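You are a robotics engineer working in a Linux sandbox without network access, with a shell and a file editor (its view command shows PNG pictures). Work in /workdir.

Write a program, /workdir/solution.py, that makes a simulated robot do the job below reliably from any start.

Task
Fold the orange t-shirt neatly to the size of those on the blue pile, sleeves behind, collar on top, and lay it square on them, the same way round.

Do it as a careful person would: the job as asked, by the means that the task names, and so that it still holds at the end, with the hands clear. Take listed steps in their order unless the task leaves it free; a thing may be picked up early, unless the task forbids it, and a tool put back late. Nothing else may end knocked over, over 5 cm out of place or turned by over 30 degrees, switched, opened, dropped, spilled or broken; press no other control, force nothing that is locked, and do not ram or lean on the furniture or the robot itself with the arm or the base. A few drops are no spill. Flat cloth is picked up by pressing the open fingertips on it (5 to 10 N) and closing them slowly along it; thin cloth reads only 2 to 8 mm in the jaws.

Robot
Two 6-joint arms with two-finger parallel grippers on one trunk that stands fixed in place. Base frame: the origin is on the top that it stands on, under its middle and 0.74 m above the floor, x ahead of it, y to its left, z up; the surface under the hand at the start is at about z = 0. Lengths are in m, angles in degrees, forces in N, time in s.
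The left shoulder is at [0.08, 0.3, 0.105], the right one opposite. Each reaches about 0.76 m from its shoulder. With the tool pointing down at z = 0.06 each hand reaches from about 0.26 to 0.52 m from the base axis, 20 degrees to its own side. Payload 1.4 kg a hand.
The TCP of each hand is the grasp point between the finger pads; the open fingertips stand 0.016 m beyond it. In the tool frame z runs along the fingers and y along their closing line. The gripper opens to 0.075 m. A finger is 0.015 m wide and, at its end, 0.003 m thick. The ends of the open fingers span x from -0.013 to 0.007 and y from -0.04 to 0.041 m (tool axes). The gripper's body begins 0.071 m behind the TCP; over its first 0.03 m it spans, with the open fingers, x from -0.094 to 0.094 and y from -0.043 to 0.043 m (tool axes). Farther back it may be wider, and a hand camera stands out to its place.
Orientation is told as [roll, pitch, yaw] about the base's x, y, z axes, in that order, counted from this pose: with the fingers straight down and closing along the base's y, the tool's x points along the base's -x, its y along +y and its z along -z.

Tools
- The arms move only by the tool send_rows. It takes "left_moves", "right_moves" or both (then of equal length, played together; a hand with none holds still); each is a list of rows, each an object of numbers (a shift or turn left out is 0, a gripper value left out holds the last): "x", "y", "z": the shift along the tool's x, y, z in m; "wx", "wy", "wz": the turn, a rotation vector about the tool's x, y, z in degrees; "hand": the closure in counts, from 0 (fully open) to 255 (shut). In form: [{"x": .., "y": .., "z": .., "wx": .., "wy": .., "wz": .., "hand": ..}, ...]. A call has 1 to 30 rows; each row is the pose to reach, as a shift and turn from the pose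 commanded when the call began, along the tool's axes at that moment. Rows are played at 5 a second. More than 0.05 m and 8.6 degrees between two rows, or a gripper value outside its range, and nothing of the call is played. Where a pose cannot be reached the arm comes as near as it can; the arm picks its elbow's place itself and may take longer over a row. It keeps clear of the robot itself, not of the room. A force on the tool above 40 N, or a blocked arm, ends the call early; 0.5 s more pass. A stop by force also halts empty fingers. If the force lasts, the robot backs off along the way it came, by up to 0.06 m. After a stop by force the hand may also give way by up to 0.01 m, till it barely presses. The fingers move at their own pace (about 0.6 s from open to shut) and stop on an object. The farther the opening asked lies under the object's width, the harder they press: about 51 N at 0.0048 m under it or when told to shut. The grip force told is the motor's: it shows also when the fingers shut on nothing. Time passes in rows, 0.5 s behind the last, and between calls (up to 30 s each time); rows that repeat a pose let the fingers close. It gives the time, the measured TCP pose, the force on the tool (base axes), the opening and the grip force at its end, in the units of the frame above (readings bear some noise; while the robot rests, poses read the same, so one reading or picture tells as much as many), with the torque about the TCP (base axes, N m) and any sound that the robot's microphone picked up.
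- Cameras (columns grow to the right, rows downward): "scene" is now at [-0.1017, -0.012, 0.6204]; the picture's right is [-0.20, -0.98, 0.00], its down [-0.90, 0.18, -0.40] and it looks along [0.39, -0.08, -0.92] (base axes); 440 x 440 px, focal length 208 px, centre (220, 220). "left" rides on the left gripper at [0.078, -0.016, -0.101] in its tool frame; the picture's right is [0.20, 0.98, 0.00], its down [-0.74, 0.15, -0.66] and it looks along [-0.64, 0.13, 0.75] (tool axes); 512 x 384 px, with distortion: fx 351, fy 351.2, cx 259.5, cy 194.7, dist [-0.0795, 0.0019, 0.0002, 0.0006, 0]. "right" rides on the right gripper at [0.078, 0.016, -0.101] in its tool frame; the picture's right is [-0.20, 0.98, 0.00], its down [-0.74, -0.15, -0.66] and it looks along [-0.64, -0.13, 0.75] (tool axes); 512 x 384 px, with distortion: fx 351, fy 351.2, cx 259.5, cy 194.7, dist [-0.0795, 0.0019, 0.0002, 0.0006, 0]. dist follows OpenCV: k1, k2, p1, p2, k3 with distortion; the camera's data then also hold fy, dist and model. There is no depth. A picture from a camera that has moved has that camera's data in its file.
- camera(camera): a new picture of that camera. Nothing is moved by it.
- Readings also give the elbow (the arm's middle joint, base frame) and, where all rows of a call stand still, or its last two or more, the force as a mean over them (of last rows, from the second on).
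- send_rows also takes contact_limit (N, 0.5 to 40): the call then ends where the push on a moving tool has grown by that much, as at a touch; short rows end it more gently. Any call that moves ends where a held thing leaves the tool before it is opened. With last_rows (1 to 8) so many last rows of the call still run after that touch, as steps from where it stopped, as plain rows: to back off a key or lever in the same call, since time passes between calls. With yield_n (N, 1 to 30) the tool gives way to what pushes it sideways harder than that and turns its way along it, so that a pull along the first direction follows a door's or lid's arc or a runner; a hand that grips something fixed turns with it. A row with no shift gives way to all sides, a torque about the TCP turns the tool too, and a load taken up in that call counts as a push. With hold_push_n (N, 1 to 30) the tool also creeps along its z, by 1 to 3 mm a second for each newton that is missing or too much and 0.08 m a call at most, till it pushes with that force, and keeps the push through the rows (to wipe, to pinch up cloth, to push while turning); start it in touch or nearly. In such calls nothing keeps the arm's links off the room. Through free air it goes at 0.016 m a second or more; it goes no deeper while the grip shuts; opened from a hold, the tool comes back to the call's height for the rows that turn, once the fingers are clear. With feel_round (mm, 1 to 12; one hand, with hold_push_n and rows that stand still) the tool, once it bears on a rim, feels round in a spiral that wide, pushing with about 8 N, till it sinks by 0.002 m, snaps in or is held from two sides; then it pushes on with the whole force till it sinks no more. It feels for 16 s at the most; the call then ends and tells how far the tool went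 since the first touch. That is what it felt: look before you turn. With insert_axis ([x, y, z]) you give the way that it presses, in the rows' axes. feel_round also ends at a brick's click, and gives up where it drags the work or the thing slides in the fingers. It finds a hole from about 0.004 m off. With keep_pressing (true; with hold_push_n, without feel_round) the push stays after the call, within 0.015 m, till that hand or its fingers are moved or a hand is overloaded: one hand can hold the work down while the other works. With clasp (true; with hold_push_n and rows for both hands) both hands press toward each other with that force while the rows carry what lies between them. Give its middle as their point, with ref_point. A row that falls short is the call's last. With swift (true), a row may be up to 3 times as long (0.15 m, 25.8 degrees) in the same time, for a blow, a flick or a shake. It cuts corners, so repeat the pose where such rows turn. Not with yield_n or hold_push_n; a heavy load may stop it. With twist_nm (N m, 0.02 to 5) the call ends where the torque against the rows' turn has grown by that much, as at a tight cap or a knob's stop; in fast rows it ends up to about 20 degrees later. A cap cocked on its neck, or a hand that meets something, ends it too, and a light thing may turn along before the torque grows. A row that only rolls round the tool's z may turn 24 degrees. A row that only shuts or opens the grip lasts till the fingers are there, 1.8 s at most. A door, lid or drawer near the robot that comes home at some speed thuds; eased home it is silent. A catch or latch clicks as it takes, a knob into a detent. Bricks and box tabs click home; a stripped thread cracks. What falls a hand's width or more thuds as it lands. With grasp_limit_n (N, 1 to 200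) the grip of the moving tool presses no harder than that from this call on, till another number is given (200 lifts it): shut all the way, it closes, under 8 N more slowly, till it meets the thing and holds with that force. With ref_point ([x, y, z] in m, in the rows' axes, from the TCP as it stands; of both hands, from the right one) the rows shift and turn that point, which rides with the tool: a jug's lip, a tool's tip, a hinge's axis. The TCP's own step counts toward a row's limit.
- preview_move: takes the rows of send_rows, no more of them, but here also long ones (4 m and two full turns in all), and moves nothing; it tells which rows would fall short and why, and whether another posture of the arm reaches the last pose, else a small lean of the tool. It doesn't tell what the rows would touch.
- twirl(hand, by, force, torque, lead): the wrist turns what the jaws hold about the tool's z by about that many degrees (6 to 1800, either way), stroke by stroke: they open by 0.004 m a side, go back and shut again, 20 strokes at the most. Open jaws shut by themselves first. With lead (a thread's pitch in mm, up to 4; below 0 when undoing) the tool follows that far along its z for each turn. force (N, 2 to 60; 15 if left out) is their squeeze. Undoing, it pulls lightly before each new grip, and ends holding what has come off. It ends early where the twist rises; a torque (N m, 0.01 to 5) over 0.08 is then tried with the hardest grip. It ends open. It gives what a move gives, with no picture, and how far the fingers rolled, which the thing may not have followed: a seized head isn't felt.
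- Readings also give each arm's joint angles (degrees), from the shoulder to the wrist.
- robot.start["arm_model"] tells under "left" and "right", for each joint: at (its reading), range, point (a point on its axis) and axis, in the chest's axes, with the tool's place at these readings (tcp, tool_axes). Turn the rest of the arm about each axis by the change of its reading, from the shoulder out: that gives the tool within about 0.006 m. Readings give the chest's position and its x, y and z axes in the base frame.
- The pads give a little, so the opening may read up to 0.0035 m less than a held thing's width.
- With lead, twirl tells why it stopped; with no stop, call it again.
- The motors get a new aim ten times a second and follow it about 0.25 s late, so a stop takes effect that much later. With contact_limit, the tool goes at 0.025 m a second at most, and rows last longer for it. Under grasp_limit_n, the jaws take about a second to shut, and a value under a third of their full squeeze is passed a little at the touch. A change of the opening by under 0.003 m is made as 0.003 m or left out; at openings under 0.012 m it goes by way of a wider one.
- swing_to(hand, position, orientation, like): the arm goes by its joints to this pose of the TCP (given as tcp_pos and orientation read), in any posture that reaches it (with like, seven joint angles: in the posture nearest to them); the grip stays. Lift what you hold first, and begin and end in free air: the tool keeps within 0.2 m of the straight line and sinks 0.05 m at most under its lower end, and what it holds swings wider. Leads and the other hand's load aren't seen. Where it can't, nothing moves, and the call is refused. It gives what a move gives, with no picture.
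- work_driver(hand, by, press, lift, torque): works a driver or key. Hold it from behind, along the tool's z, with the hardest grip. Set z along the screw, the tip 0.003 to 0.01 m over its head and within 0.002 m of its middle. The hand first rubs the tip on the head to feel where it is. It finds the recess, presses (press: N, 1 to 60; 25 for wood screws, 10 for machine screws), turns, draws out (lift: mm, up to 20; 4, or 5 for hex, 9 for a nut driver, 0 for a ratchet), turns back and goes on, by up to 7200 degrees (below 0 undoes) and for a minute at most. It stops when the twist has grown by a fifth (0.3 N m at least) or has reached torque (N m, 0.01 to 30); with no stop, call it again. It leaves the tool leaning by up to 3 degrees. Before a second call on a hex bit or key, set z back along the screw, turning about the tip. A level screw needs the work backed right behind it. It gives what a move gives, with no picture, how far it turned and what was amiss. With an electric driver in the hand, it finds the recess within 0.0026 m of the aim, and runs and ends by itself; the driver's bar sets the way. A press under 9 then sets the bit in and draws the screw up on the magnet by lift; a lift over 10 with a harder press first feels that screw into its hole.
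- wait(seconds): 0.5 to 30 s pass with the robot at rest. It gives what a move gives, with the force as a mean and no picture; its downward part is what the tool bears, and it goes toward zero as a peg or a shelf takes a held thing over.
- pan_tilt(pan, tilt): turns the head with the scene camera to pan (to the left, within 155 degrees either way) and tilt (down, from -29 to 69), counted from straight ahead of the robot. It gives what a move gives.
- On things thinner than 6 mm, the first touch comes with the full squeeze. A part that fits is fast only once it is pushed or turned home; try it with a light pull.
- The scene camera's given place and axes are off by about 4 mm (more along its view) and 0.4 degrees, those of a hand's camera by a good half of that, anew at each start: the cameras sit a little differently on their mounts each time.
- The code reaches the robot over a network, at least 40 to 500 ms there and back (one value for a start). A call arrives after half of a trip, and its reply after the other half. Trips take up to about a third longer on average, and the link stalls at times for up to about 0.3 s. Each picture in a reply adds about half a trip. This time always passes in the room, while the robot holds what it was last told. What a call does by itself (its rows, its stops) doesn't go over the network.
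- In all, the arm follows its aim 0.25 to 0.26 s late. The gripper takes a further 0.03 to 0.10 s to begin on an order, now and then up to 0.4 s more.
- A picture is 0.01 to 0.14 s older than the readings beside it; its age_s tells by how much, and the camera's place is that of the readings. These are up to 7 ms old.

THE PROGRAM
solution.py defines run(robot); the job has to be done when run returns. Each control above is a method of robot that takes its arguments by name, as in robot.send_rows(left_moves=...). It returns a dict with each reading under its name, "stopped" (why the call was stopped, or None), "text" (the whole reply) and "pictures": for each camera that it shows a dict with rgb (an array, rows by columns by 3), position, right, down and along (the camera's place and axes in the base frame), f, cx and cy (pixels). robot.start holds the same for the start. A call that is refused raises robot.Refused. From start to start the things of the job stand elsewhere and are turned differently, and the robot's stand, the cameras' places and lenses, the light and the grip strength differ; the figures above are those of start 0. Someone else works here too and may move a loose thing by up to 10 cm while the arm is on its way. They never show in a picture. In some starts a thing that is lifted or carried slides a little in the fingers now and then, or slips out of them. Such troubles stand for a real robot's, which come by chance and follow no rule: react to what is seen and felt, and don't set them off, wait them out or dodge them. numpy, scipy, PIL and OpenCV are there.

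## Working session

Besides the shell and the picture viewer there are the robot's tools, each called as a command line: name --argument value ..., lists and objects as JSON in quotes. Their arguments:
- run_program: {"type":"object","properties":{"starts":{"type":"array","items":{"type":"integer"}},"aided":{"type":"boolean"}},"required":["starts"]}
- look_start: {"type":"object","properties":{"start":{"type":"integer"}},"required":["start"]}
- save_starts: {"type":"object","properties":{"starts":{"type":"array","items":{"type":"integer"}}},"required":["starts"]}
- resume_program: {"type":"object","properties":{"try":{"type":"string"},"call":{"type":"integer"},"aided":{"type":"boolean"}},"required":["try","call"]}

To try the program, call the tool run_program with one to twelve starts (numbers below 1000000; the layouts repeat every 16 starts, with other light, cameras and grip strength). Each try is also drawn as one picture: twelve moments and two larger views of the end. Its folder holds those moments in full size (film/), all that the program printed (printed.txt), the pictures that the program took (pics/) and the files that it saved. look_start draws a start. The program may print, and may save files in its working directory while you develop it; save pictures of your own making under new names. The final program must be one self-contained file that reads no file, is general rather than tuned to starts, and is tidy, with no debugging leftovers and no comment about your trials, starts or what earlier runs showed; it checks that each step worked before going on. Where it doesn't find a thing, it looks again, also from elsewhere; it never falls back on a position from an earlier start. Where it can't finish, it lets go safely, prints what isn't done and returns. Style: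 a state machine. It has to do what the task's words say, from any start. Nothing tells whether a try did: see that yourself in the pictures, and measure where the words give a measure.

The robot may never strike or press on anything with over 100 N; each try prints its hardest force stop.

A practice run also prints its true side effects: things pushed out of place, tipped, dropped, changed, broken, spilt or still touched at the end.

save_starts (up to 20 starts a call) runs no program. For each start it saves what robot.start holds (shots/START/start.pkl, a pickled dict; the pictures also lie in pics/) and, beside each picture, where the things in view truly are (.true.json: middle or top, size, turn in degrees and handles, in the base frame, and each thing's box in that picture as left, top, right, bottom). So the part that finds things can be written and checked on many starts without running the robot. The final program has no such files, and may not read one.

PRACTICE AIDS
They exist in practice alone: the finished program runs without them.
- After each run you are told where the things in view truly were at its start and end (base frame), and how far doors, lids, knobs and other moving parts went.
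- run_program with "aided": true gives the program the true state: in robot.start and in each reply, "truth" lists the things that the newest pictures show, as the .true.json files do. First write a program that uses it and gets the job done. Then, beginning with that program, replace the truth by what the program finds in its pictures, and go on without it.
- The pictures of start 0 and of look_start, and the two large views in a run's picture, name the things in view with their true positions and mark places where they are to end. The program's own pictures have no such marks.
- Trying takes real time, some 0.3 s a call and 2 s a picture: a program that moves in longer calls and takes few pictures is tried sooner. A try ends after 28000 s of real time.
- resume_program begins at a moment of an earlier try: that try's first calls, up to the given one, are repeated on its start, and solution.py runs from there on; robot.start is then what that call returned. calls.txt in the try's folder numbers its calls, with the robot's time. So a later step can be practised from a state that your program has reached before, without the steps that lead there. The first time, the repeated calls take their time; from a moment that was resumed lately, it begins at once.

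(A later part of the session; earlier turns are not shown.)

```bash
cd /workdir; cat src/a_arm.py
```

```text
import itertools

import cv2
import numpy as np
from scipy import ndimage, optimize
from scipy.spatial.transform import Rotation

# ---------------------------------------------------------------- the arms

SIDES = ("left", "right")
SIGN = {"left": 1, "right": -1}
ARM_BASE = {"left": np.array([0.06, 0.3]), "right": np.array([0.06, -0.3])}
SHOULDER = np.array([0.02, 0.105])          # out from the first axis, and up
UPPER_ARM, FOREARM, FOREARM_BEND = 0.264, 0.2522, np.radians(13.76)
WRIST_LINK = 0.074
TIP_BEYOND_TCP = 0.016
WRIST_TO_TIP = np.array([0.044, 0.0, 0.166 + TIP_BEYOND_TCP])   # tool axes
JOINT_LOW = np.radians([-140, -60, 20, -85, -80, -114])
JOINT_HIGH = np.radians([140, 115, 168, 85, 80, 114])
UPRIGHT = [0, 0, 1]
TOOL_DOWN = np.diag([-1.0, 1.0, -1.0])
TOOL_AHEAD = np.array([[0.0, 0, 1], [0, 1, 0], [-1, 0, 0]])
FULL_OPENING = 0.075
ELBOW_SIDEWAYS = 0.365                      # the elbows may always go this far out
GRIPPER_BALLS = np.array([[0, 0.035, -0.015], [0, -0.035, -0.015], [-0.078, 0.052, -0.073], [-0.078, -0.052, -0.073],
                          [-0.06, 0, -0.1], [-0.01, 0.055, -0.085], [-0.01, -0.055, -0.085], [0.087, -0.02, -0.122],
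                          [-0.045, 0, -0.176]])          # of the left hand; the right one mirrors it
ARM_RADII = np.array([0.018, 0.018, 0.019, 0.019, 0.036, 0.018, 0.018, 0.016, 0.041,    # gripper
                      0.042, 0.049, 0.09, 0.08])                                        # wrist, upper arm
HULL_BALLS = np.array([[0, 0, -0.1], [-0.075, 0.035, -0.1], [-0.075, -0.035, -0.1], [0.08, 0, -0.124], -WRIST_TO_TIP])
HULL_RADII = np.array([0.05, 0.025, 0.025, 0.028, 0.048])                               # housing, camera, wrist
ARM_ROOM = 0.006                            # kept free between the arms
HEAD_POST = np.array([[0.024, 0, 0], [-0.194, 0, 0.5]])
ROW_TURN = np.radians(8.1)
STATION_GAPS = (0.05, 0.017)                # the wrist is checked this often along a path; more often where it is tight
WRIST_OFFSETS = np.radians(np.stack(np.meshgrid(
    np.arange(-50, 121, 10), np.arange(-45, 46, 15), np.arange(-45, 46, 15)), -1).reshape(-1, 3))


class Trouble(Exception):
    """A step that cannot be carried out as planned."""


class Stopped(Trouble):
    """A move that ended early."""


def unit(v):
    v = np.asarray(v, float)
    return v / (np.linalg.norm(v, axis=-1, keepdims=True) + 1e-12)


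def heading(v):
    return np.arctan2(v[..., 1], v[..., 0])


def direction(angle):
    return np.stack([np.cos(angle), np.sin(angle)], -1)


def left_of(v):
    return np.asarray(v)[..., ::-1] * [-1, 1]


def at(xy, z):
    return np.insert(np.asarray(xy, float), 2, z, axis=-1)


def turned(axis, angle):
    return Rotation.from_rotvec(unit(axis) * np.asarray(angle, float)[..., None]).as_matrix()


def nearest_turn(angle, to):
    return to + (angle - to + np.pi) % (2 * np.pi) - np.pi


def resampled(values, given, wanted):
    return np.stack([np.interp(wanted, given, column) for column in values.T], -1)


def tool_frame(yaw, tilt):
    """Tool axes with the fingers leaning by tilt toward yaw and closing level, across yaw."""
    angles = np.stack(np.broadcast_arrays(-np.asarray(tilt, float), yaw), -1)
    return Rotation.from_euler("yz", angles).as_matrix() @ TOOL_DOWN


def solve_arm(side, tip, frame):
    """Closed-form inverse kinematics for any number of poses: joints, reachable, elbow, wrist."""
    wrist = tip - frame @ WRIST_TO_TIP
    out = wrist[..., :2] - ARM_BASE[side]
    swing = np.arctan2(out[..., 1], out[..., 0])
    ahead = np.stack([np.cos(swing), np.sin(swing), 0 * swing], -1)
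    across = np.stack([-np.sin(swing), np.cos(swing), 0 * swing], -1)
    fingers = frame[..., 2]
    splay = np.arcsin(np.clip((fingers * across).sum(-1), -1, 1))
    pitch = np.arctan2(fingers[..., 2], (fingers * ahead).sum(-1))
    r = np.linalg.norm(out, axis=-1) - WRIST_LINK * np.cos(pitch) - SHOULDER[0]
    z = wrist[..., 2] - WRIST_LINK * np.sin(pitch) - SHOULDER[1]
    cos_bend = (r * r + z * z - UPPER_ARM ** 2 - FOREARM ** 2) / (2 * UPPER_ARM * FOREARM)
    bend = np.arccos(np.clip(cos_bend, -1, 1))
    upper = np.arctan2(z, r) + np.arctan2(FOREARM * np.sin(bend), UPPER_ARM + FOREARM * np.cos(bend))
    fore = upper - bend - FOREARM_BEND
    below = ahead * np.sin(pitch)[..., None] - np.cos(pitch)[..., None] * [0, 0, 1]
    roll = np.arctan2(-(frame[..., 1] * below).sum(-1), (frame[..., 0] * below).sum(-1))
    joints = np.stack([swing, np.pi / 2 - upper, bend + FOREARM_BEND, fore - pitch, splay, roll], -1)
    elbow = at(ARM_BASE[side], SHOULDER[1]) + ahead * (SHOULDER[0] + UPPER_ARM * np.cos(upper))[..., None]
    elbow[..., 2] += UPPER_ARM * np.sin(upper)
    reachable = ((joints > JOINT_LOW) & (joints < JOINT_HIGH)).all(-1) & (np.abs(cos_bend) < 0.96)
    return joints, reachable, elbow, wrist


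def distance_to_segment(points, a, b):
    along, offset = (b - a)[..., None, :], points - a[..., None, :]
    t = np.clip((offset * along).sum(-1) / (along * along).sum(-1), 0, 1)
    return np.linalg.norm(offset - t[..., None] * along, axis=-1)


def balls_on_hand(tip, frame, centres):
    return tip[..., None, :] + np.swapaxes(frame @ centres.T, -1, -2)


def arm_balls(side, tip, frame):
    joints, _, elbow, wrist = solve_arm(side, tip, frame)
    swing, pitch = joints[..., 0], np.pi / 2 - joints[..., 1:4].sum(-1)
    link = np.stack([np.cos(swing) * np.cos(pitch), np.sin(swing) * np.cos(pitch), np.sin(pitch)], -1)
    back = np.stack([-np.cos(swing) * np.sin(pitch), -np.sin(swing) * np.sin(pitch), np.cos(pitch)], -1)
    upper_arm = elbow + 0.6 * (at(ARM_BASE[side], SHOULDER[1]) - elbow)
    gripper = balls_on_hand(tip, frame, GRIPPER_BALLS * [1, SIGN[side], 1])
    return np.concatenate([gripper, np.stack([wrist + 0.065 * back, wrist - 0.072 * link, elbow, upper_arm], -2)], -2)


def room_between(balls, others):
    """The gap between two arms, each given by its balls."""
    gaps = np.linalg.norm(balls[..., :, None, :] - others[..., None, :, :], axis=-1)
    return (gaps - ARM_RADII[:, None] - ARM_RADII).min((-1, -2))


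def room_to_body(side, balls):
    """How far the hand stays from its upper arm, from the arms' feet and columns, and from the head's post."""
    hand, elbow = balls[..., :9, :], balls[..., 11, :]
    gaps = [distance_to_segment(hand, at(ARM_BASE[side], SHOULDER[1]), elbow) - 0.052, distance_to_segment(hand, *HEAD_POST) - 0.039]
    for base, girth in ((ARM_BASE[side], 0.057), (ARM_BASE[other(side)], 0.075)):
        foot = at(base, 0.016)
        gaps += [distance_to_segment(hand, foot + [-0.011, 0.06, 0], foot + [-0.011, -0.06, 0]) - 0.064,
                 distance_to_segment(hand, foot, at(base, SHOULDER[1])) - girth]
    wrist = distance_to_segment(balls[..., 9:11, :], *HEAD_POST) - 0.039
    return (np.concatenate([np.min(gaps, 0), wrist], -1) - ARM_RADII[:11]).min(-1)


class Oblong:
    """A rectangle on the table; axis points along its length."""

    def __init__(self, centre, axis, length, width):
        self.centre, self.axis, self.length, self.width = np.asarray(centre, float), unit(axis), length, width

    def point(self, along, across):
        return self.centre + along * self.axis + across * left_of(self.axis)

    def own(self, xy):
        return (xy - self.centre) @ np.c_[self.axis, left_of(self.axis)]

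    def corners(self):
        return self.point(np.array([[0.5], [0.5], [-0.5], [-0.5]]) * self.length, np.array([[0.5], [-0.5], [-0.5], [0.5]]) * self.width)

    def moved(self, centre, axis):
        return Oblong(centre, axis, self.length, self.width)

    def distance(self, xy):
        """Distance from its border, negative inside."""
        beyond = np.abs(self.own(xy)) - [self.length / 2, self.width / 2]
        return np.linalg.norm(np.maximum(beyond, 0), axis=-1) + np.minimum(beyond.max(-1), 0)


class Table:
    """What stands round the hands: the top with its edges, the room at the sides, and the pile."""

    def __init__(self):
        self.far, self.edge, self.room = 0.5, dict.fromkeys(SIDES, 0.4), dict.fromkeys(SIDES, 0.42)
        self.pile, self.pile_top = None, 0.042

    def inside(self, xy):
        return np.minimum.reduce([self.far - xy[..., 0], self.edge["left"] - xy[..., 1], self.edge["right"] + xy[..., 1]])

    def floor(self, xy):
        return self.pile_top * (self.pile.distance(xy) < 0)

    def usable(self, side, tip, frame):
        _, reachable, elbow, _ = solve_arm(side, tip, frame)
        hull = balls_on_hand(tip, frame, HULL_BALLS)
        gaps = [hull[..., 2], self.room["left"] - hull[..., 1], self.room["right"] + hull[..., 1]]
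        if self.pile is not None:
            gaps.append(np.hypot(np.maximum(self.pile.distance(hull[..., :2]), 0),
                                 np.maximum(hull[..., 2] - self.pile_top, 0)) - 0.008)
        clear = (np.min(gaps, 0) - HULL_RADII).min(-1) > 0.006
        clear &= SIGN[side] * elbow[..., 1] < max(ELBOW_SIDEWAYS, self.room[side] - 0.06)
        return reachable & clear & (room_to_body(side, arm_balls(side, tip, frame)) > 0.015)


def wrist_angles(side, tip, frame):
    """Pitch in the arm's plane, splay out of it and roll, the last two kept within their ranges."""
    joints = solve_arm(side, tip, frame)[0]
    pitch = np.pi / 2 - joints[1] - joints[2] - joints[3]
    return np.r_[pitch, np.clip(joints[4:], JOINT_LOW[4:] + 1e-3, JOINT_HIGH[4:] - 1e-3)]


def wrist_frame(side, tip, angles):
    local = Rotation.from_euler("YZX", angles.reshape(-1, 3) * [-1, 1, 1]).as_matrix() @ TOOL_AHEAD
    local = local.reshape(*angles.shape, 3)
    out = tip[..., :2] - ARM_BASE[side]
    aside = np.clip((local @ WRIST_TO_TIP)[..., 1] / np.linalg.norm(out, axis=-1), -1, 1)
    swing = np.arctan2(out[..., 1], out[..., 0]) - np.arcsin(aside)
    return Rotation.from_euler("z", swing.reshape(-1, 1)).as_matrix().reshape(local.shape) @ local


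def eased_wrist(table, side, tips, wanted, others):
    """Wrist angles along a path that keep it in reach and clear, as near to the wanted ones as may be."""
    angles = wanted[1:, None] + WRIST_OFFSETS
    spots = np.broadcast_to(tips[1:, None], angles.shape)
    frames = wrist_frame(side, spots, angles)
    usable = table.usable(side, spots, frames)
    offsets, totals, trail = np.zeros((1, 3)), np.zeros(1), []
    for k, good in enumerate(usable):
        if not good.any():
            raise Trouble(f"the {side} hand cannot reach {tips[k + 1].round(3)}")
        options = WRIST_OFFSETS[good]
        cost = (options ** 2).sum(-1) * (10 if tips[k + 1, 2] < 0.03 else 1)
        if others is not None:
            room = room_between(arm_balls(side, spots[k, good], frames[k, good]), others[k + 1])
            cost = cost + 400 * np.maximum(0, ARM_ROOM + 0.012 - room)
        best = cost.argsort()[:150]
        steps = totals[:, None] + 4 * ((offsets[:, None] - options[best]) ** 2).sum(-1)
        offsets, totals = options[best], steps.min(0) + cost[best]
        trail.append((offsets, steps.argmin(0)))
    eased, choice = wanted.copy(), totals.argmin()
    for k in range(len(trail), 0, -1):
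        eased[k] += trail[k - 1][0][choice]
        choice = trail[k - 1][1][choice]
    return eased


def other(side):
    return SIDES[1 - SIDES.index(side)]


class Hands:
    """Moves the fingertips along paths in the base frame and keeps track of the commanded poses."""

    def __init__(self, robot, table):
        self.robot, self.table = robot, table
        self.reading = robot.start
        self.aim = {side: self.measured(side) for side in SIDES}
        self.opening = dict.fromkeys(SIDES, FULL_OPENING)
        self.adrift = set(SIDES)            # hands whose aims are taken from readings, so some millimetres off

    def measured(self, side):
        frame = Rotation.from_euler("xyz", self.reading[side + "_orientation"], degrees=True).as_matrix() @ TOOL_DOWN
        return np.array(self.reading[side + "_tcp_pos"]) + TIP_BEYOND_TCP * frame[:, 2], frame

    def tip(self, side):
        return self.aim[side][0].copy()

    def lag(self, side):
        return self.aim[side][0] - self.measured(side)[0]

    def width(self, side):
        return self.reading[side + "_gripper_width"]

    def holds(self, side):
        return self.opening[side] == 0 and self.width(side) > 0.0004

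    def picture(self, camera):
        return self.robot.camera(camera=camera)["pictures"][camera]

    def swing(self, side, tip, frame):
        angles = Rotation.from_matrix(frame @ TOOL_DOWN).as_euler("xyz", degrees=True)
        tcp = tip - TIP_BEYOND_TCP * frame[:, 2]
        self.reading = self.robot.swing_to(hand=side, position=tcp.tolist(), orientation=angles.tolist())
        self.aim[side] = (tip, frame)
        self.adrift.discard(side)

    def plan(self, paths, step=0.045, swift=False):
        """Rows for paths: per hand, equally many waypoints (tip, frame or None, opening or None)."""
        waypoints = {side: self._states(side, path) for side, path in paths.items()}
        for gap in STATION_GAPS:
            states = self._timed(waypoints, gap, step, swift)
            if self._room(states).min() > min(ARM_ROOM, self._room({}).min() - 0.002):
                return {side: list(zip(*self._poses(side, state), state[:, 6])) for side, state in states.items()}
        raise Trouble("the arms would come too near each other")

    def _timed(self, states, gap, step, swift):
        """The eased states, one for each row."""
        lengths = np.max([np.linalg.norm(np.diff(state[:, :3], axis=0), axis=1) for state in states.values()], 0)
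        corners = np.r_[0, np.cumsum(np.ceil(lengths / gap + 1e-6))].astype(int)
        states = {side: resampled(state, corners, np.arange(corners[-1] + 1)) for side, state in states.items()}
        self._ease(states)
        fine = np.linspace(0, corners[-1], 8 * corners[-1] + 1)
        sizes = np.max([self._row_sizes(side, resampled(state, np.arange(len(state)), fine), step, swift)
                        for side, state in states.items()], 0)
        progress = np.r_[0, np.cumsum(sizes + 1e-6)]
        marks = [np.linspace(a, b, int(b - a + 0.999) + 1 + (b - a < 1e-3))[1:]
                 for a, b in zip(progress[8 * corners[:-1]], progress[8 * corners[1:]])]
        times = np.interp(np.concatenate(marks), progress, fine)
        return {side: resampled(state, np.arange(len(state)), times) for side, state in states.items()}

    def can_follow(self, paths):
        try:
            return bool(self.plan(paths))
        except Trouble:
            return False

    def first_open(self, ways):
        """The first of these paths that the hands can follow."""
        for paths in ways:
            if self.can_follow(paths):
                return paths
        raise Trouble("no way is open to the hands")

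    def _states(self, side, path):
        """Tip, wrist angles and opening: as they are now, then at each waypoint."""
        (tip, frame), opening = self.aim[side], self.opening[side]
        states = [np.r_[tip, wrist_angles(side, tip, frame), opening]]
        for tip, new_frame, new_opening in path:
            frame = frame if new_frame is None else new_frame
            opening = opening if new_opening is None else new_opening
            states.append(np.r_[tip, wrist_angles(side, np.asarray(tip, float), frame), opening])
        return np.array(states)

    @staticmethod
    def _poses(side, state):
        return state[:, :3], wrist_frame(side, state[:, :3], state[:, 3:6])

    def _balls(self, side, states):
        return arm_balls(side, *(self._poses(side, states[side]) if side in states else self.aim[side]))

    def _room(self, states):
        return room_between(*(self._balls(side, states) for side in SIDES))

    def _ease(self, states):
        """Turns the wrists away from what was asked where the reach or the other arm needs it."""
        wanted = {side: state[:, 3:6].copy() for side, state in states.items()}
        for side, state in states.items():
            if not self.table.usable(side, *self._poses(side, state[1:])).all():
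                state[:, 3:6] = eased_wrist(self.table, side, state[:, :3], wanted[side], None)
        for side in 2 * list(states):
            if self._room(states)[1:].min() > ARM_ROOM + 0.004:
                return
            others = np.broadcast_to(self._balls(other(side), states), (len(states[side]), len(ARM_RADII), 3))
            states[side][:, 3:6] = eased_wrist(self.table, side, states[side][:, :3], wanted[side], others)

    def _row_sizes(self, side, state, step, swift):
        tips, frames = self._poses(side, state)
        shifts = np.linalg.norm(np.diff(tips - TIP_BEYOND_TCP * frames[:, :, 2], axis=0), axis=1)
        turns = Rotation.from_matrix(np.swapaxes(frames[:-1], 1, 2) @ frames[1:]).magnitude()
        return np.maximum(shifts / step, turns / (3 * ROW_TURN if swift else ROW_TURN))

    def follow(self, paths, step=0.045, swift=False):
        self.play(self.plan(paths, step, swift), swift)

    def play(self, rows, swift=False):
        for first in range(0, len(next(iter(rows.values()))), 30):
            call = {"swift": True} if swift else {}
            for side, part in rows.items():
                part = part[first:first + 30]
                call[side + "_moves"] = [self._row(side, *pose) for pose in part]
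                self.aim[side], self.opening[side] = part[-1][:2], part[-1][2]
            self.reading = self.robot.send_rows(**call)
            astray = max(np.linalg.norm(self.lag(side)) for side in rows) > 0.05
            if self.reading["stopped"] or astray or "out of reach" in self.reading["text"]:
                self.adrift.update(rows)
                self.aim.update({side: self.measured(side) for side in rows})
                raise Stopped(f"a move ended early: {self.reading['stopped'] or 'it fell short'}")

    def _row(self, side, tip, frame, opening):
        tip0, frame0 = self.aim[side]
        shift = frame0.T @ (tip - tip0 - TIP_BEYOND_TCP * (frame - frame0)[:, 2])
        turn = Rotation.from_matrix(frame0.T @ frame).as_rotvec(degrees=True)
        values = [*shift, *turn, np.clip(255 * (1 - opening / FULL_OPENING), 0, 255)]
        return dict(zip(("x", "y", "z", "wx", "wy", "wz", "hand"), map(float, values)))
```

```bash
cd /workdir; cat src/d_moves.py
```

```text
# ---------------------------------------------------------------- handling cloth

PRESS_Z = -0.004                            # aimed at this far under the top, the fingertips press with 5 to 10 N
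PRESS_LAG = (0.003, 0.022)                  # and stay above their aim by this much, and this share of their reach
HEAP_TOP = 0.025
ALL_LAYERS = 0.0033                         # the jaws read at least this on the whole packet
ROLL_LIMIT = np.radians(105)
HANG_CLEAR, SWING_OUT = 0.055, 0.02         # hanging cloth clears the table by this; it is swung out beyond its place
CROSS_TRAVEL = 0.34                         # from the shoulders' foremost point to their last; it sets the packet's length
# The way still to go, the height, and the share of the roll that the wrists have made.
CROSS_ARC = ((CROSS_TRAVEL, 0.13, 0), (0.21, 0.175, 0.5), (0.105, 0.15, 1), (0.03, 0.08, 1), (0, 0.032, 1))
CROSS_TAUT = 0.003
CROSS_ROLL = np.radians(75)                 # rolled inward, the fingers let the collar turn over with the rest


def azimuth(side, xy):
    return heading(np.asarray(xy)[..., :2] - ARM_BASE[side])


def wrist_pose(side, tip, pitch, roll=0.0):
    return tip, wrist_frame(side, tip, np.array([pitch, 0.0, roll]))


PARKED = {side: wrist_pose(side, np.array([0.4, 0.31 * SIGN[side], 0.34]), np.radians(-22)) for side in SIDES}


def park(hands, sides=SIDES):
    """Takes the hands up and out of the scene camera's way."""
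    sides = [side for side in sides if side in hands.adrift or np.linalg.norm(hands.tip(side) - PARKED[side][0]) > 0.002]
    up = {side: [(at(hands.tip(side)[:2], max(hands.tip(side)[2], 0.15)), None, FULL_OPENING)] for side in sides}
    away = {side: up[side] + [(*PARKED[side], None)] for side in sides}
    if not hands.adrift & set(sides) and sides and hands.can_follow(away):
        hands.follow(away, step=0.12, swift=True)
    elif sides and hands.can_follow(up):
        hands.follow(up)
    for side in sorted(sides, key=lambda side: -SIGN[side] * hands.tip(side)[1]):
        if side in hands.adrift or np.linalg.norm(hands.measured(side)[0] - PARKED[side][0]) > 0.025:
            hands.swing(side, *PARKED[side])


class Grip:
    """A pinch at a spot. At a border one finger stays on the spot and the other sweeps in from outside."""

    def __init__(self, spot, inward, opening=0.048, slack=90, border=True, floor=0.0, thick=False):
        self.spot, self.inward, self.opening, self.slack, self.border = spot, unit(inward), opening, slack, border
        self.frame, self.floor, self.thick = None, floor, thick

    def tip(self, frame, opening, z):
        closing = frame[..., 1]
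        return at(self.spot, self.floor + z) - closing * (closing[..., :2] @ self.inward)[..., None] * self.border * opening / 2

    def pose(self, opening, z):
        return self.tip(self.frame, opening, z), self.frame, opening

    def make_room(self, table):
        """Moves inward where the outer finger would stand off the table or at the pile."""
        outer = self.spot - self.opening * self.inward
        crowded = min(0.026 - table.pile.distance(outer), 0.015) * (self.floor < table.pile_top)
        self.spot = self.spot + self.inward * self.border * np.clip(max(0.012 - table.inside(outer), crowded), 0, 0.04)

    def choices(self, table, side, goal, turn):
        """The frames that can make it, with their costs; later the hand is to come to each goal, turned by its turn."""
        twist, flip, tilt = (np.radians(values.ravel()) for values in np.meshgrid(
            np.linspace(-self.slack, self.slack, 2 * int(np.ceil(self.slack / 15)) + 1), (-90, 90), np.arange(-50, 51, 5)))
        lean = turned(-at(left_of(self.inward), 0), np.radians(9 if self.thick else 4) * self.border)
        frames = lean @ tool_frame(heading(self.inward) + twist + flip, tilt)
        tips = self.tip(frames, self.opening, 0.0)
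        usable = table.usable(side, tips, frames) & table.usable(side, tips + [0, 0, 0.04], frames)
        fingers = balls_on_hand(tips, frames, np.array([[0, sign * (self.opening / 2 + out), -up] for sign in (-1, 1)
                                                        for out, up in ((0, 0), (0.01, table.pile_top))]))
        usable &= (table.pile.distance(fingers[..., :2]).min(-1) > 0.014) | (self.floor >= table.pile_top)
        usable &= table.inside(fingers[:, ::2, :2]).min(-1) > 0.003
        roll = solve_arm(side, tips, frames)[0][:, 5]
        later_rolls = roll[:, None] - turn + azimuth(side, goal) - azimuth(side, self.spot)
        excess = np.maximum(0, np.abs(later_rolls).max(-1) - ROLL_LIMIT)
        costs = 2 * tilt ** 2 + 0.3 * np.abs(tilt) + 0.6 * np.abs(twist) + 0.02 * roll ** 4 + 0.4 * excess + 0.5 * excess ** 2
        best = [k for k in costs.argsort() if usable[k]][:120]
        if not best:
            raise Trouble(f"the {side} hand cannot pinch at {self.spot.round(3)}")
        return frames[best], costs[best]


def choose_frames(hands, grips, goals, turns=(0.0, 0.0)):
    """Gives each grip the frame that suits it, the two arms clear of each other; returns the cost of them."""
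    turns = dict(zip(SIDES, np.broadcast_to(turns, 2)))
    for grip in grips.values():
        grip.make_room(hands.table)
    options = {side: grips[side].choices(hands.table, side, goals[side], turns[side]) if side in grips
               else (hands.aim[side][1][None], np.zeros(1)) for side in SIDES}
    balls = {side: arm_balls(side, grips[side].tip(frames, 0, 0.01) if side in grips
                             else hands.tip(side)[None], frames) for side, (frames, _) in options.items()}
    room = room_between(balls["left"][:, None], balls["right"])
    costs = options["left"][1][:, None] + options["right"][1] + 60 * np.maximum(0, 0.03 - room)
    best = np.unravel_index(costs.argmin(), costs.shape)
    if room[best] < 2 * ARM_ROOM:
        raise Trouble("the hands would be in each other's way")
    for side, k in zip(SIDES, best):
        if side in grips:
            grips[side].frame = options[side][0][k]
    return costs[best]


def pinch(hands, grips, patch, levels=(CLOTH_TOP,)):
    """Each hand looks at its spot, presses its open fingertips on it and closes them; an empty one tries again."""
    approach = {side: [grip.pose(grip.opening, z) for z in (0.12, 0.07)] for side, grip in grips.items()}
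    if not hands.can_follow(approach):
        park(hands)
    hands.follow(approach, step=0.12, swift=True)
    waiting = dict(grips)
    for attempt in range(3):
        hands.follow({side: [grip.pose(grip.opening, 0.032)] for side, grip in waiting.items()})
        for side, grip in waiting.items():
            if attempt > 0:
                grip.spot = grip.spot + 0.009 * grip.inward * (grip.border and not grip.thick)
            elif patch is not None:
                grip.spot = sighted(hands, side, grip.spot, patch, grip.floor + np.array(levels))
        press = touch(hands, waiting, PRESS_Z - 0.002 * attempt)
        for side, grip in waiting.items():
            wanted = np.polyval(PRESS_LAG[::-1], np.linalg.norm(grip.spot - ARM_BASE[side])) * (1 + 0.2 * attempt)
            press[side] -= np.clip(wanted + hands.lag(side)[2], -0.012, 0.008 if patch is not None else 0.0)
        steps = int(max(grip.opening for grip in waiting.values()) / 0.0095) + 1
        hands.follow({side: [grip.pose(opening, press[side]) for opening in np.linspace(grip.opening, 0, steps + 1)[1:]]
                      + [grip.pose(0, z) for z in (press[side] + 0.0015, press[side] + 0.003, max(press[side], 0) + 0.006, 0.022)]
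                      for side, grip in waiting.items()})
        hands.robot.note("held", {s: hands.width(s) for s in waiting})  # DBG
        waiting = {side: grip for side, grip in grips.items()
                   if not hands.holds(side) or grip.thick and attempt < 2 and hands.width(side) < ALL_LAYERS}
        if not waiting:
            return
    raise Trouble("the fingers keep closing on nothing")


def touch(hands, grips, depth):
    """Sets the open fingertips down, less deep where that was too hard; returns the height aimed at for each hand."""
    try:
        hands.follow({side: [grip.pose(grip.opening, z) for z in (0.03, 0.015, 0.005, depth, depth)] for side, grip in grips.items()})
    except Stopped:
        depth += 0.006
        hands.follow({side: [grip.pose(grip.opening, z) for z in (0.03, 0.02, 0.012, 0.006, depth, depth)] for side, grip in grips.items()})
    hands.robot.note("touch", {s: (hands.lag(s).round(4).tolist(), hands.reading[s + "_ft_force"][2]) for s in grips})  # DBG
    return dict.fromkeys(grips, depth)


def sighted(hands, side, spot, patch, levels):
    """Where this hand has to be sent to come to the spot, as its own camera sees it."""
    picture = hands.picture(side)
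    hidden = finger_pixels(picture, *hands.measured(side), hands.width(side))
    shift, fit = seen_shift(picture, hidden, patch, levels, spot)
    hands.robot.note("shift", side, shift, "fit %.2f" % fit, "lag", hands.lag(side).round(4), "tilt %.0f" % np.degrees(np.arccos(-hands.aim[side][1][2, 2])))  # DBG
    if fit < 0.3:
        raise Trouble("the shirt is no longer where it was seen")
    return spot + shift + 0.5 * hands.lag(side)[:2]


def let_go(hands, sides, gap=0.028):
    paths = {}
    for side in sides:
        tip, fingers = hands.tip(side), hands.aim[side][1][:, 2]
        paths[side] = [(tip - back * fingers + [0, 0, up], None, opening) for back, up, opening in (
            (0, 0.002, gap), (0.008, 0.003, gap), (0.03, 0.005, gap), (0.04, 0.035, 0.06))]
    hands.follow(paths)


def fold_over(hands, inward, reach):
    """Carries each pinched edge in an arc over a line that lies reach inward of it."""
    paths = {}
    for side, radius in reach.items():
        spot, frame, radius = hands.tip(side)[:2], hands.aim[side][1], radius - 0.004
        lean = np.radians(30) if radius < 0.08 else 0.0
        paths[side] = [(at(spot + radius * (1 - np.cos(angle)) * inward, 0.012 + 0.8 * radius * np.sin(angle)),
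                        turned(at(left_of(inward), 0), lean * angle / np.pi) @ frame, None)
                       for angle in np.radians(np.arange(30, 181, 30))]
    hands.follow({side: paths.get(side, [(hands.tip(side), None, None)] * 6) for side in SIDES}, step=0.03)


def trial_paths(goals, frames, way):
    """The last of the shoulders' way in the cross fold, for the empty hands."""
    return {side: [(at(goals[side] - back * way, z), frames[side], 0.02) for back, z in ((0.05, 0.13), (0.025, 0.085), (0, 0.04))]
            for side in SIDES}


def sight_goals(hands, paths, patch):
    """The empty hands try the places that they are to come to later; returns the corrected places."""
    hands.follow({side: path + path[-1:] for side, path in paths.items()}, step=0.12, swift=True)
    seen = {side: sighted(hands, side, hands.tip(side)[:2], patch, [CLOTH_TOP]) for side in SIDES}
    hands.follow({side: [(hands.tip(side) + [0, 0, 0.045], None, None)] for side in SIDES}, step=0.12, swift=True)
    return seen


def cross_paths(grips, advance, goals, rolls, frames):
    """The shoulders' way in the cross fold: up and forward, which draws the strip along, then back over it."""
    paths = {}
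    for (side, goal), roll in zip(goals.items(), rolls):
        first, taut = grips[side].spot + advance, CROSS_TAUT * unit(goal - goals[other(side)])
        paths[side] = [(at(grips[side].spot, 0.05), None, None)] + [
            (at(goal + taut + back / CROSS_TRAVEL * (first - goal), z),
             frames[side] if frames and share == 1 else grips[side].frame @ turned(UPRIGHT, -share * roll), None)
            for back, z, share in CROSS_ARC]
    return paths


def brushing(grip, end, turn, level):
    """The way of open fingers that go along at one height, turning evenly, and then rise."""
    return [(at(grip.spot + share * (end - grip.spot), level + up), turned(UPRIGHT, share * turn) @ grip.frame, None)
            for share, up in [(0, 0.003)] + [(share, 0) for share in np.linspace(0, 1, 7)] + [(1, 0), (1, 0.02), (1, 0.05)]]


def stroke(hands, side, grip, end, turn, above):
    """Feels for the cloth's top with the open fingers and goes along that far above it; below 0 they press on it."""
    hands.follow({side: [grip.pose(grip.opening, z) for z in (0.12, 0.05)]}, step=0.12, swift=True)
    hands.follow({side: [grip.pose(grip.opening, z) for z in (0.03, 0.015, 0.002, 0.002)]})
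    hands.robot.note("stroke lag", hands.lag(side).round(4))  # DBG
    hands.follow({side: brushing(grip, end, turn, hands.measured(side)[0][2] + above)}, step=0.03)


class Held:
    """Cloth in the hands. A station gives their middle, its height, the slant of their line from y, and the pitch."""

    def __init__(self, hands, sides):
        self.hands, self.sides = hands, sides
        tips = np.array([hands.tip(side)[:2] for side in sides])
        self.middle, self.span = tips.mean(0), np.linalg.norm(tips[0] - tips[-1])
        self.slant = heading(-left_of(tips[0] - tips[-1])) if len(sides) == 2 else 0.0
        self.rolls = {side: wrist_angles(side, *hands.aim[side])[2] - azimuth(side, hands.tip(side)) + self.slant
                      for side in sides}

    def paths(self, stations):
        paths = {side: [] for side in self.sides}
        for middle, z, slant, pitch in stations:
            for side in self.sides:
                tip = at(middle + SIGN[side] * self.span / 2 * left_of(direction(slant)), z)
                roll = np.clip(self.rolls[side] + azimuth(side, tip) - slant, -ROLL_LIMIT, ROLL_LIMIT)
                paths[side].append((*wrist_pose(side, tip, np.radians(pitch), roll), None))
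        return paths

    def go(self, stations, step=0.045, swift=False):
        self.hands.follow(self.paths(stations), step, swift)

    def whole(self):
        return all(self.hands.holds(side) for side in self.sides)

    def measured_span(self):
        return np.linalg.norm(self.hands.measured("left")[0] - self.hands.measured("right")[0])

    def pull_taut(self, station, step):
        """Widens the span till the arms lag behind it."""
        while len(self.sides) == 2 and self.whole() and self.span < 0.55:
            self.hands.robot.note("span %.3f lag %.4f" % (self.span, self.span - self.measured_span()))  # DBG
            if self.span - self.measured_span() > 0.011:
                self.span = self.measured_span() + 0.001
                return
            self.span += step
            self.go([station])

    def hang(self, lay, depth, step):
        """Lifts the cloth free of the table and pulls it taut."""
        middle = np.array([0.4, np.clip(lay.middle[1], -0.08, 0.08)])
        station = (middle, depth + HANG_CLEAR, 0.5 * lay.slant, -25)
        self.go([(self.middle, 0.12, self.slant, -80),
                 ((self.middle + middle) / 2, 0.75 * depth, (self.slant + station[2]) / 2, -45), station], 0.07, swift=True)
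        self.pull_taut(station, step)

    def lay_down(self, lay, depth):
        """Shakes the cloth out, swings its lower end outward and draws it flat toward the robot."""
        top, start = depth + HANG_CLEAR, max(depth - 0.145, 0.2)
        for short in (0, 0.02, 0.04, 0.07, 0.1):
            far = depth + SWING_OUT - short
            strokes = [(start, top - drop, -25) for drop in (0, 0.09, 0, 0.09, 0, 0, 0)]
            strokes += [(out, top, -25) for out in np.linspace(start, far, 4)[1:]]
            strokes += [(min(z + 0.003, far - 0.75 * (top - z)), z, np.interp(z, (0.08, top), (-80, -25)))
                        for z in np.linspace(top, 0.09, round(top / 0.06))[1:]]
            strokes += [(0.055, 0.055, -83), (0.027, 0.03, -87), (0.01, 0.017, -91), (0.0, 0.006, -95)]
            try:
                rows = self.hands.plan(self.paths([(lay.middle + out * direction(lay.slant), z, lay.slant, pitch)
                                                   for out, z, pitch in strokes]), 0.1, swift=True)
            except Trouble as trouble:
                self.hands.robot.note("lay shortened", short, trouble)  # DBG
                self.span -= short / 4
                continue
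            self.hands.robot.note("lay", lay.middle.round(3), np.degrees(lay.slant).round(), "depth %.3f" % depth, len(strokes), len(rows[self.sides[0]]))  # DBG
            return self.hands.play(rows, swift=True)
        raise Trouble("the cloth cannot be laid where there is room for it")
```

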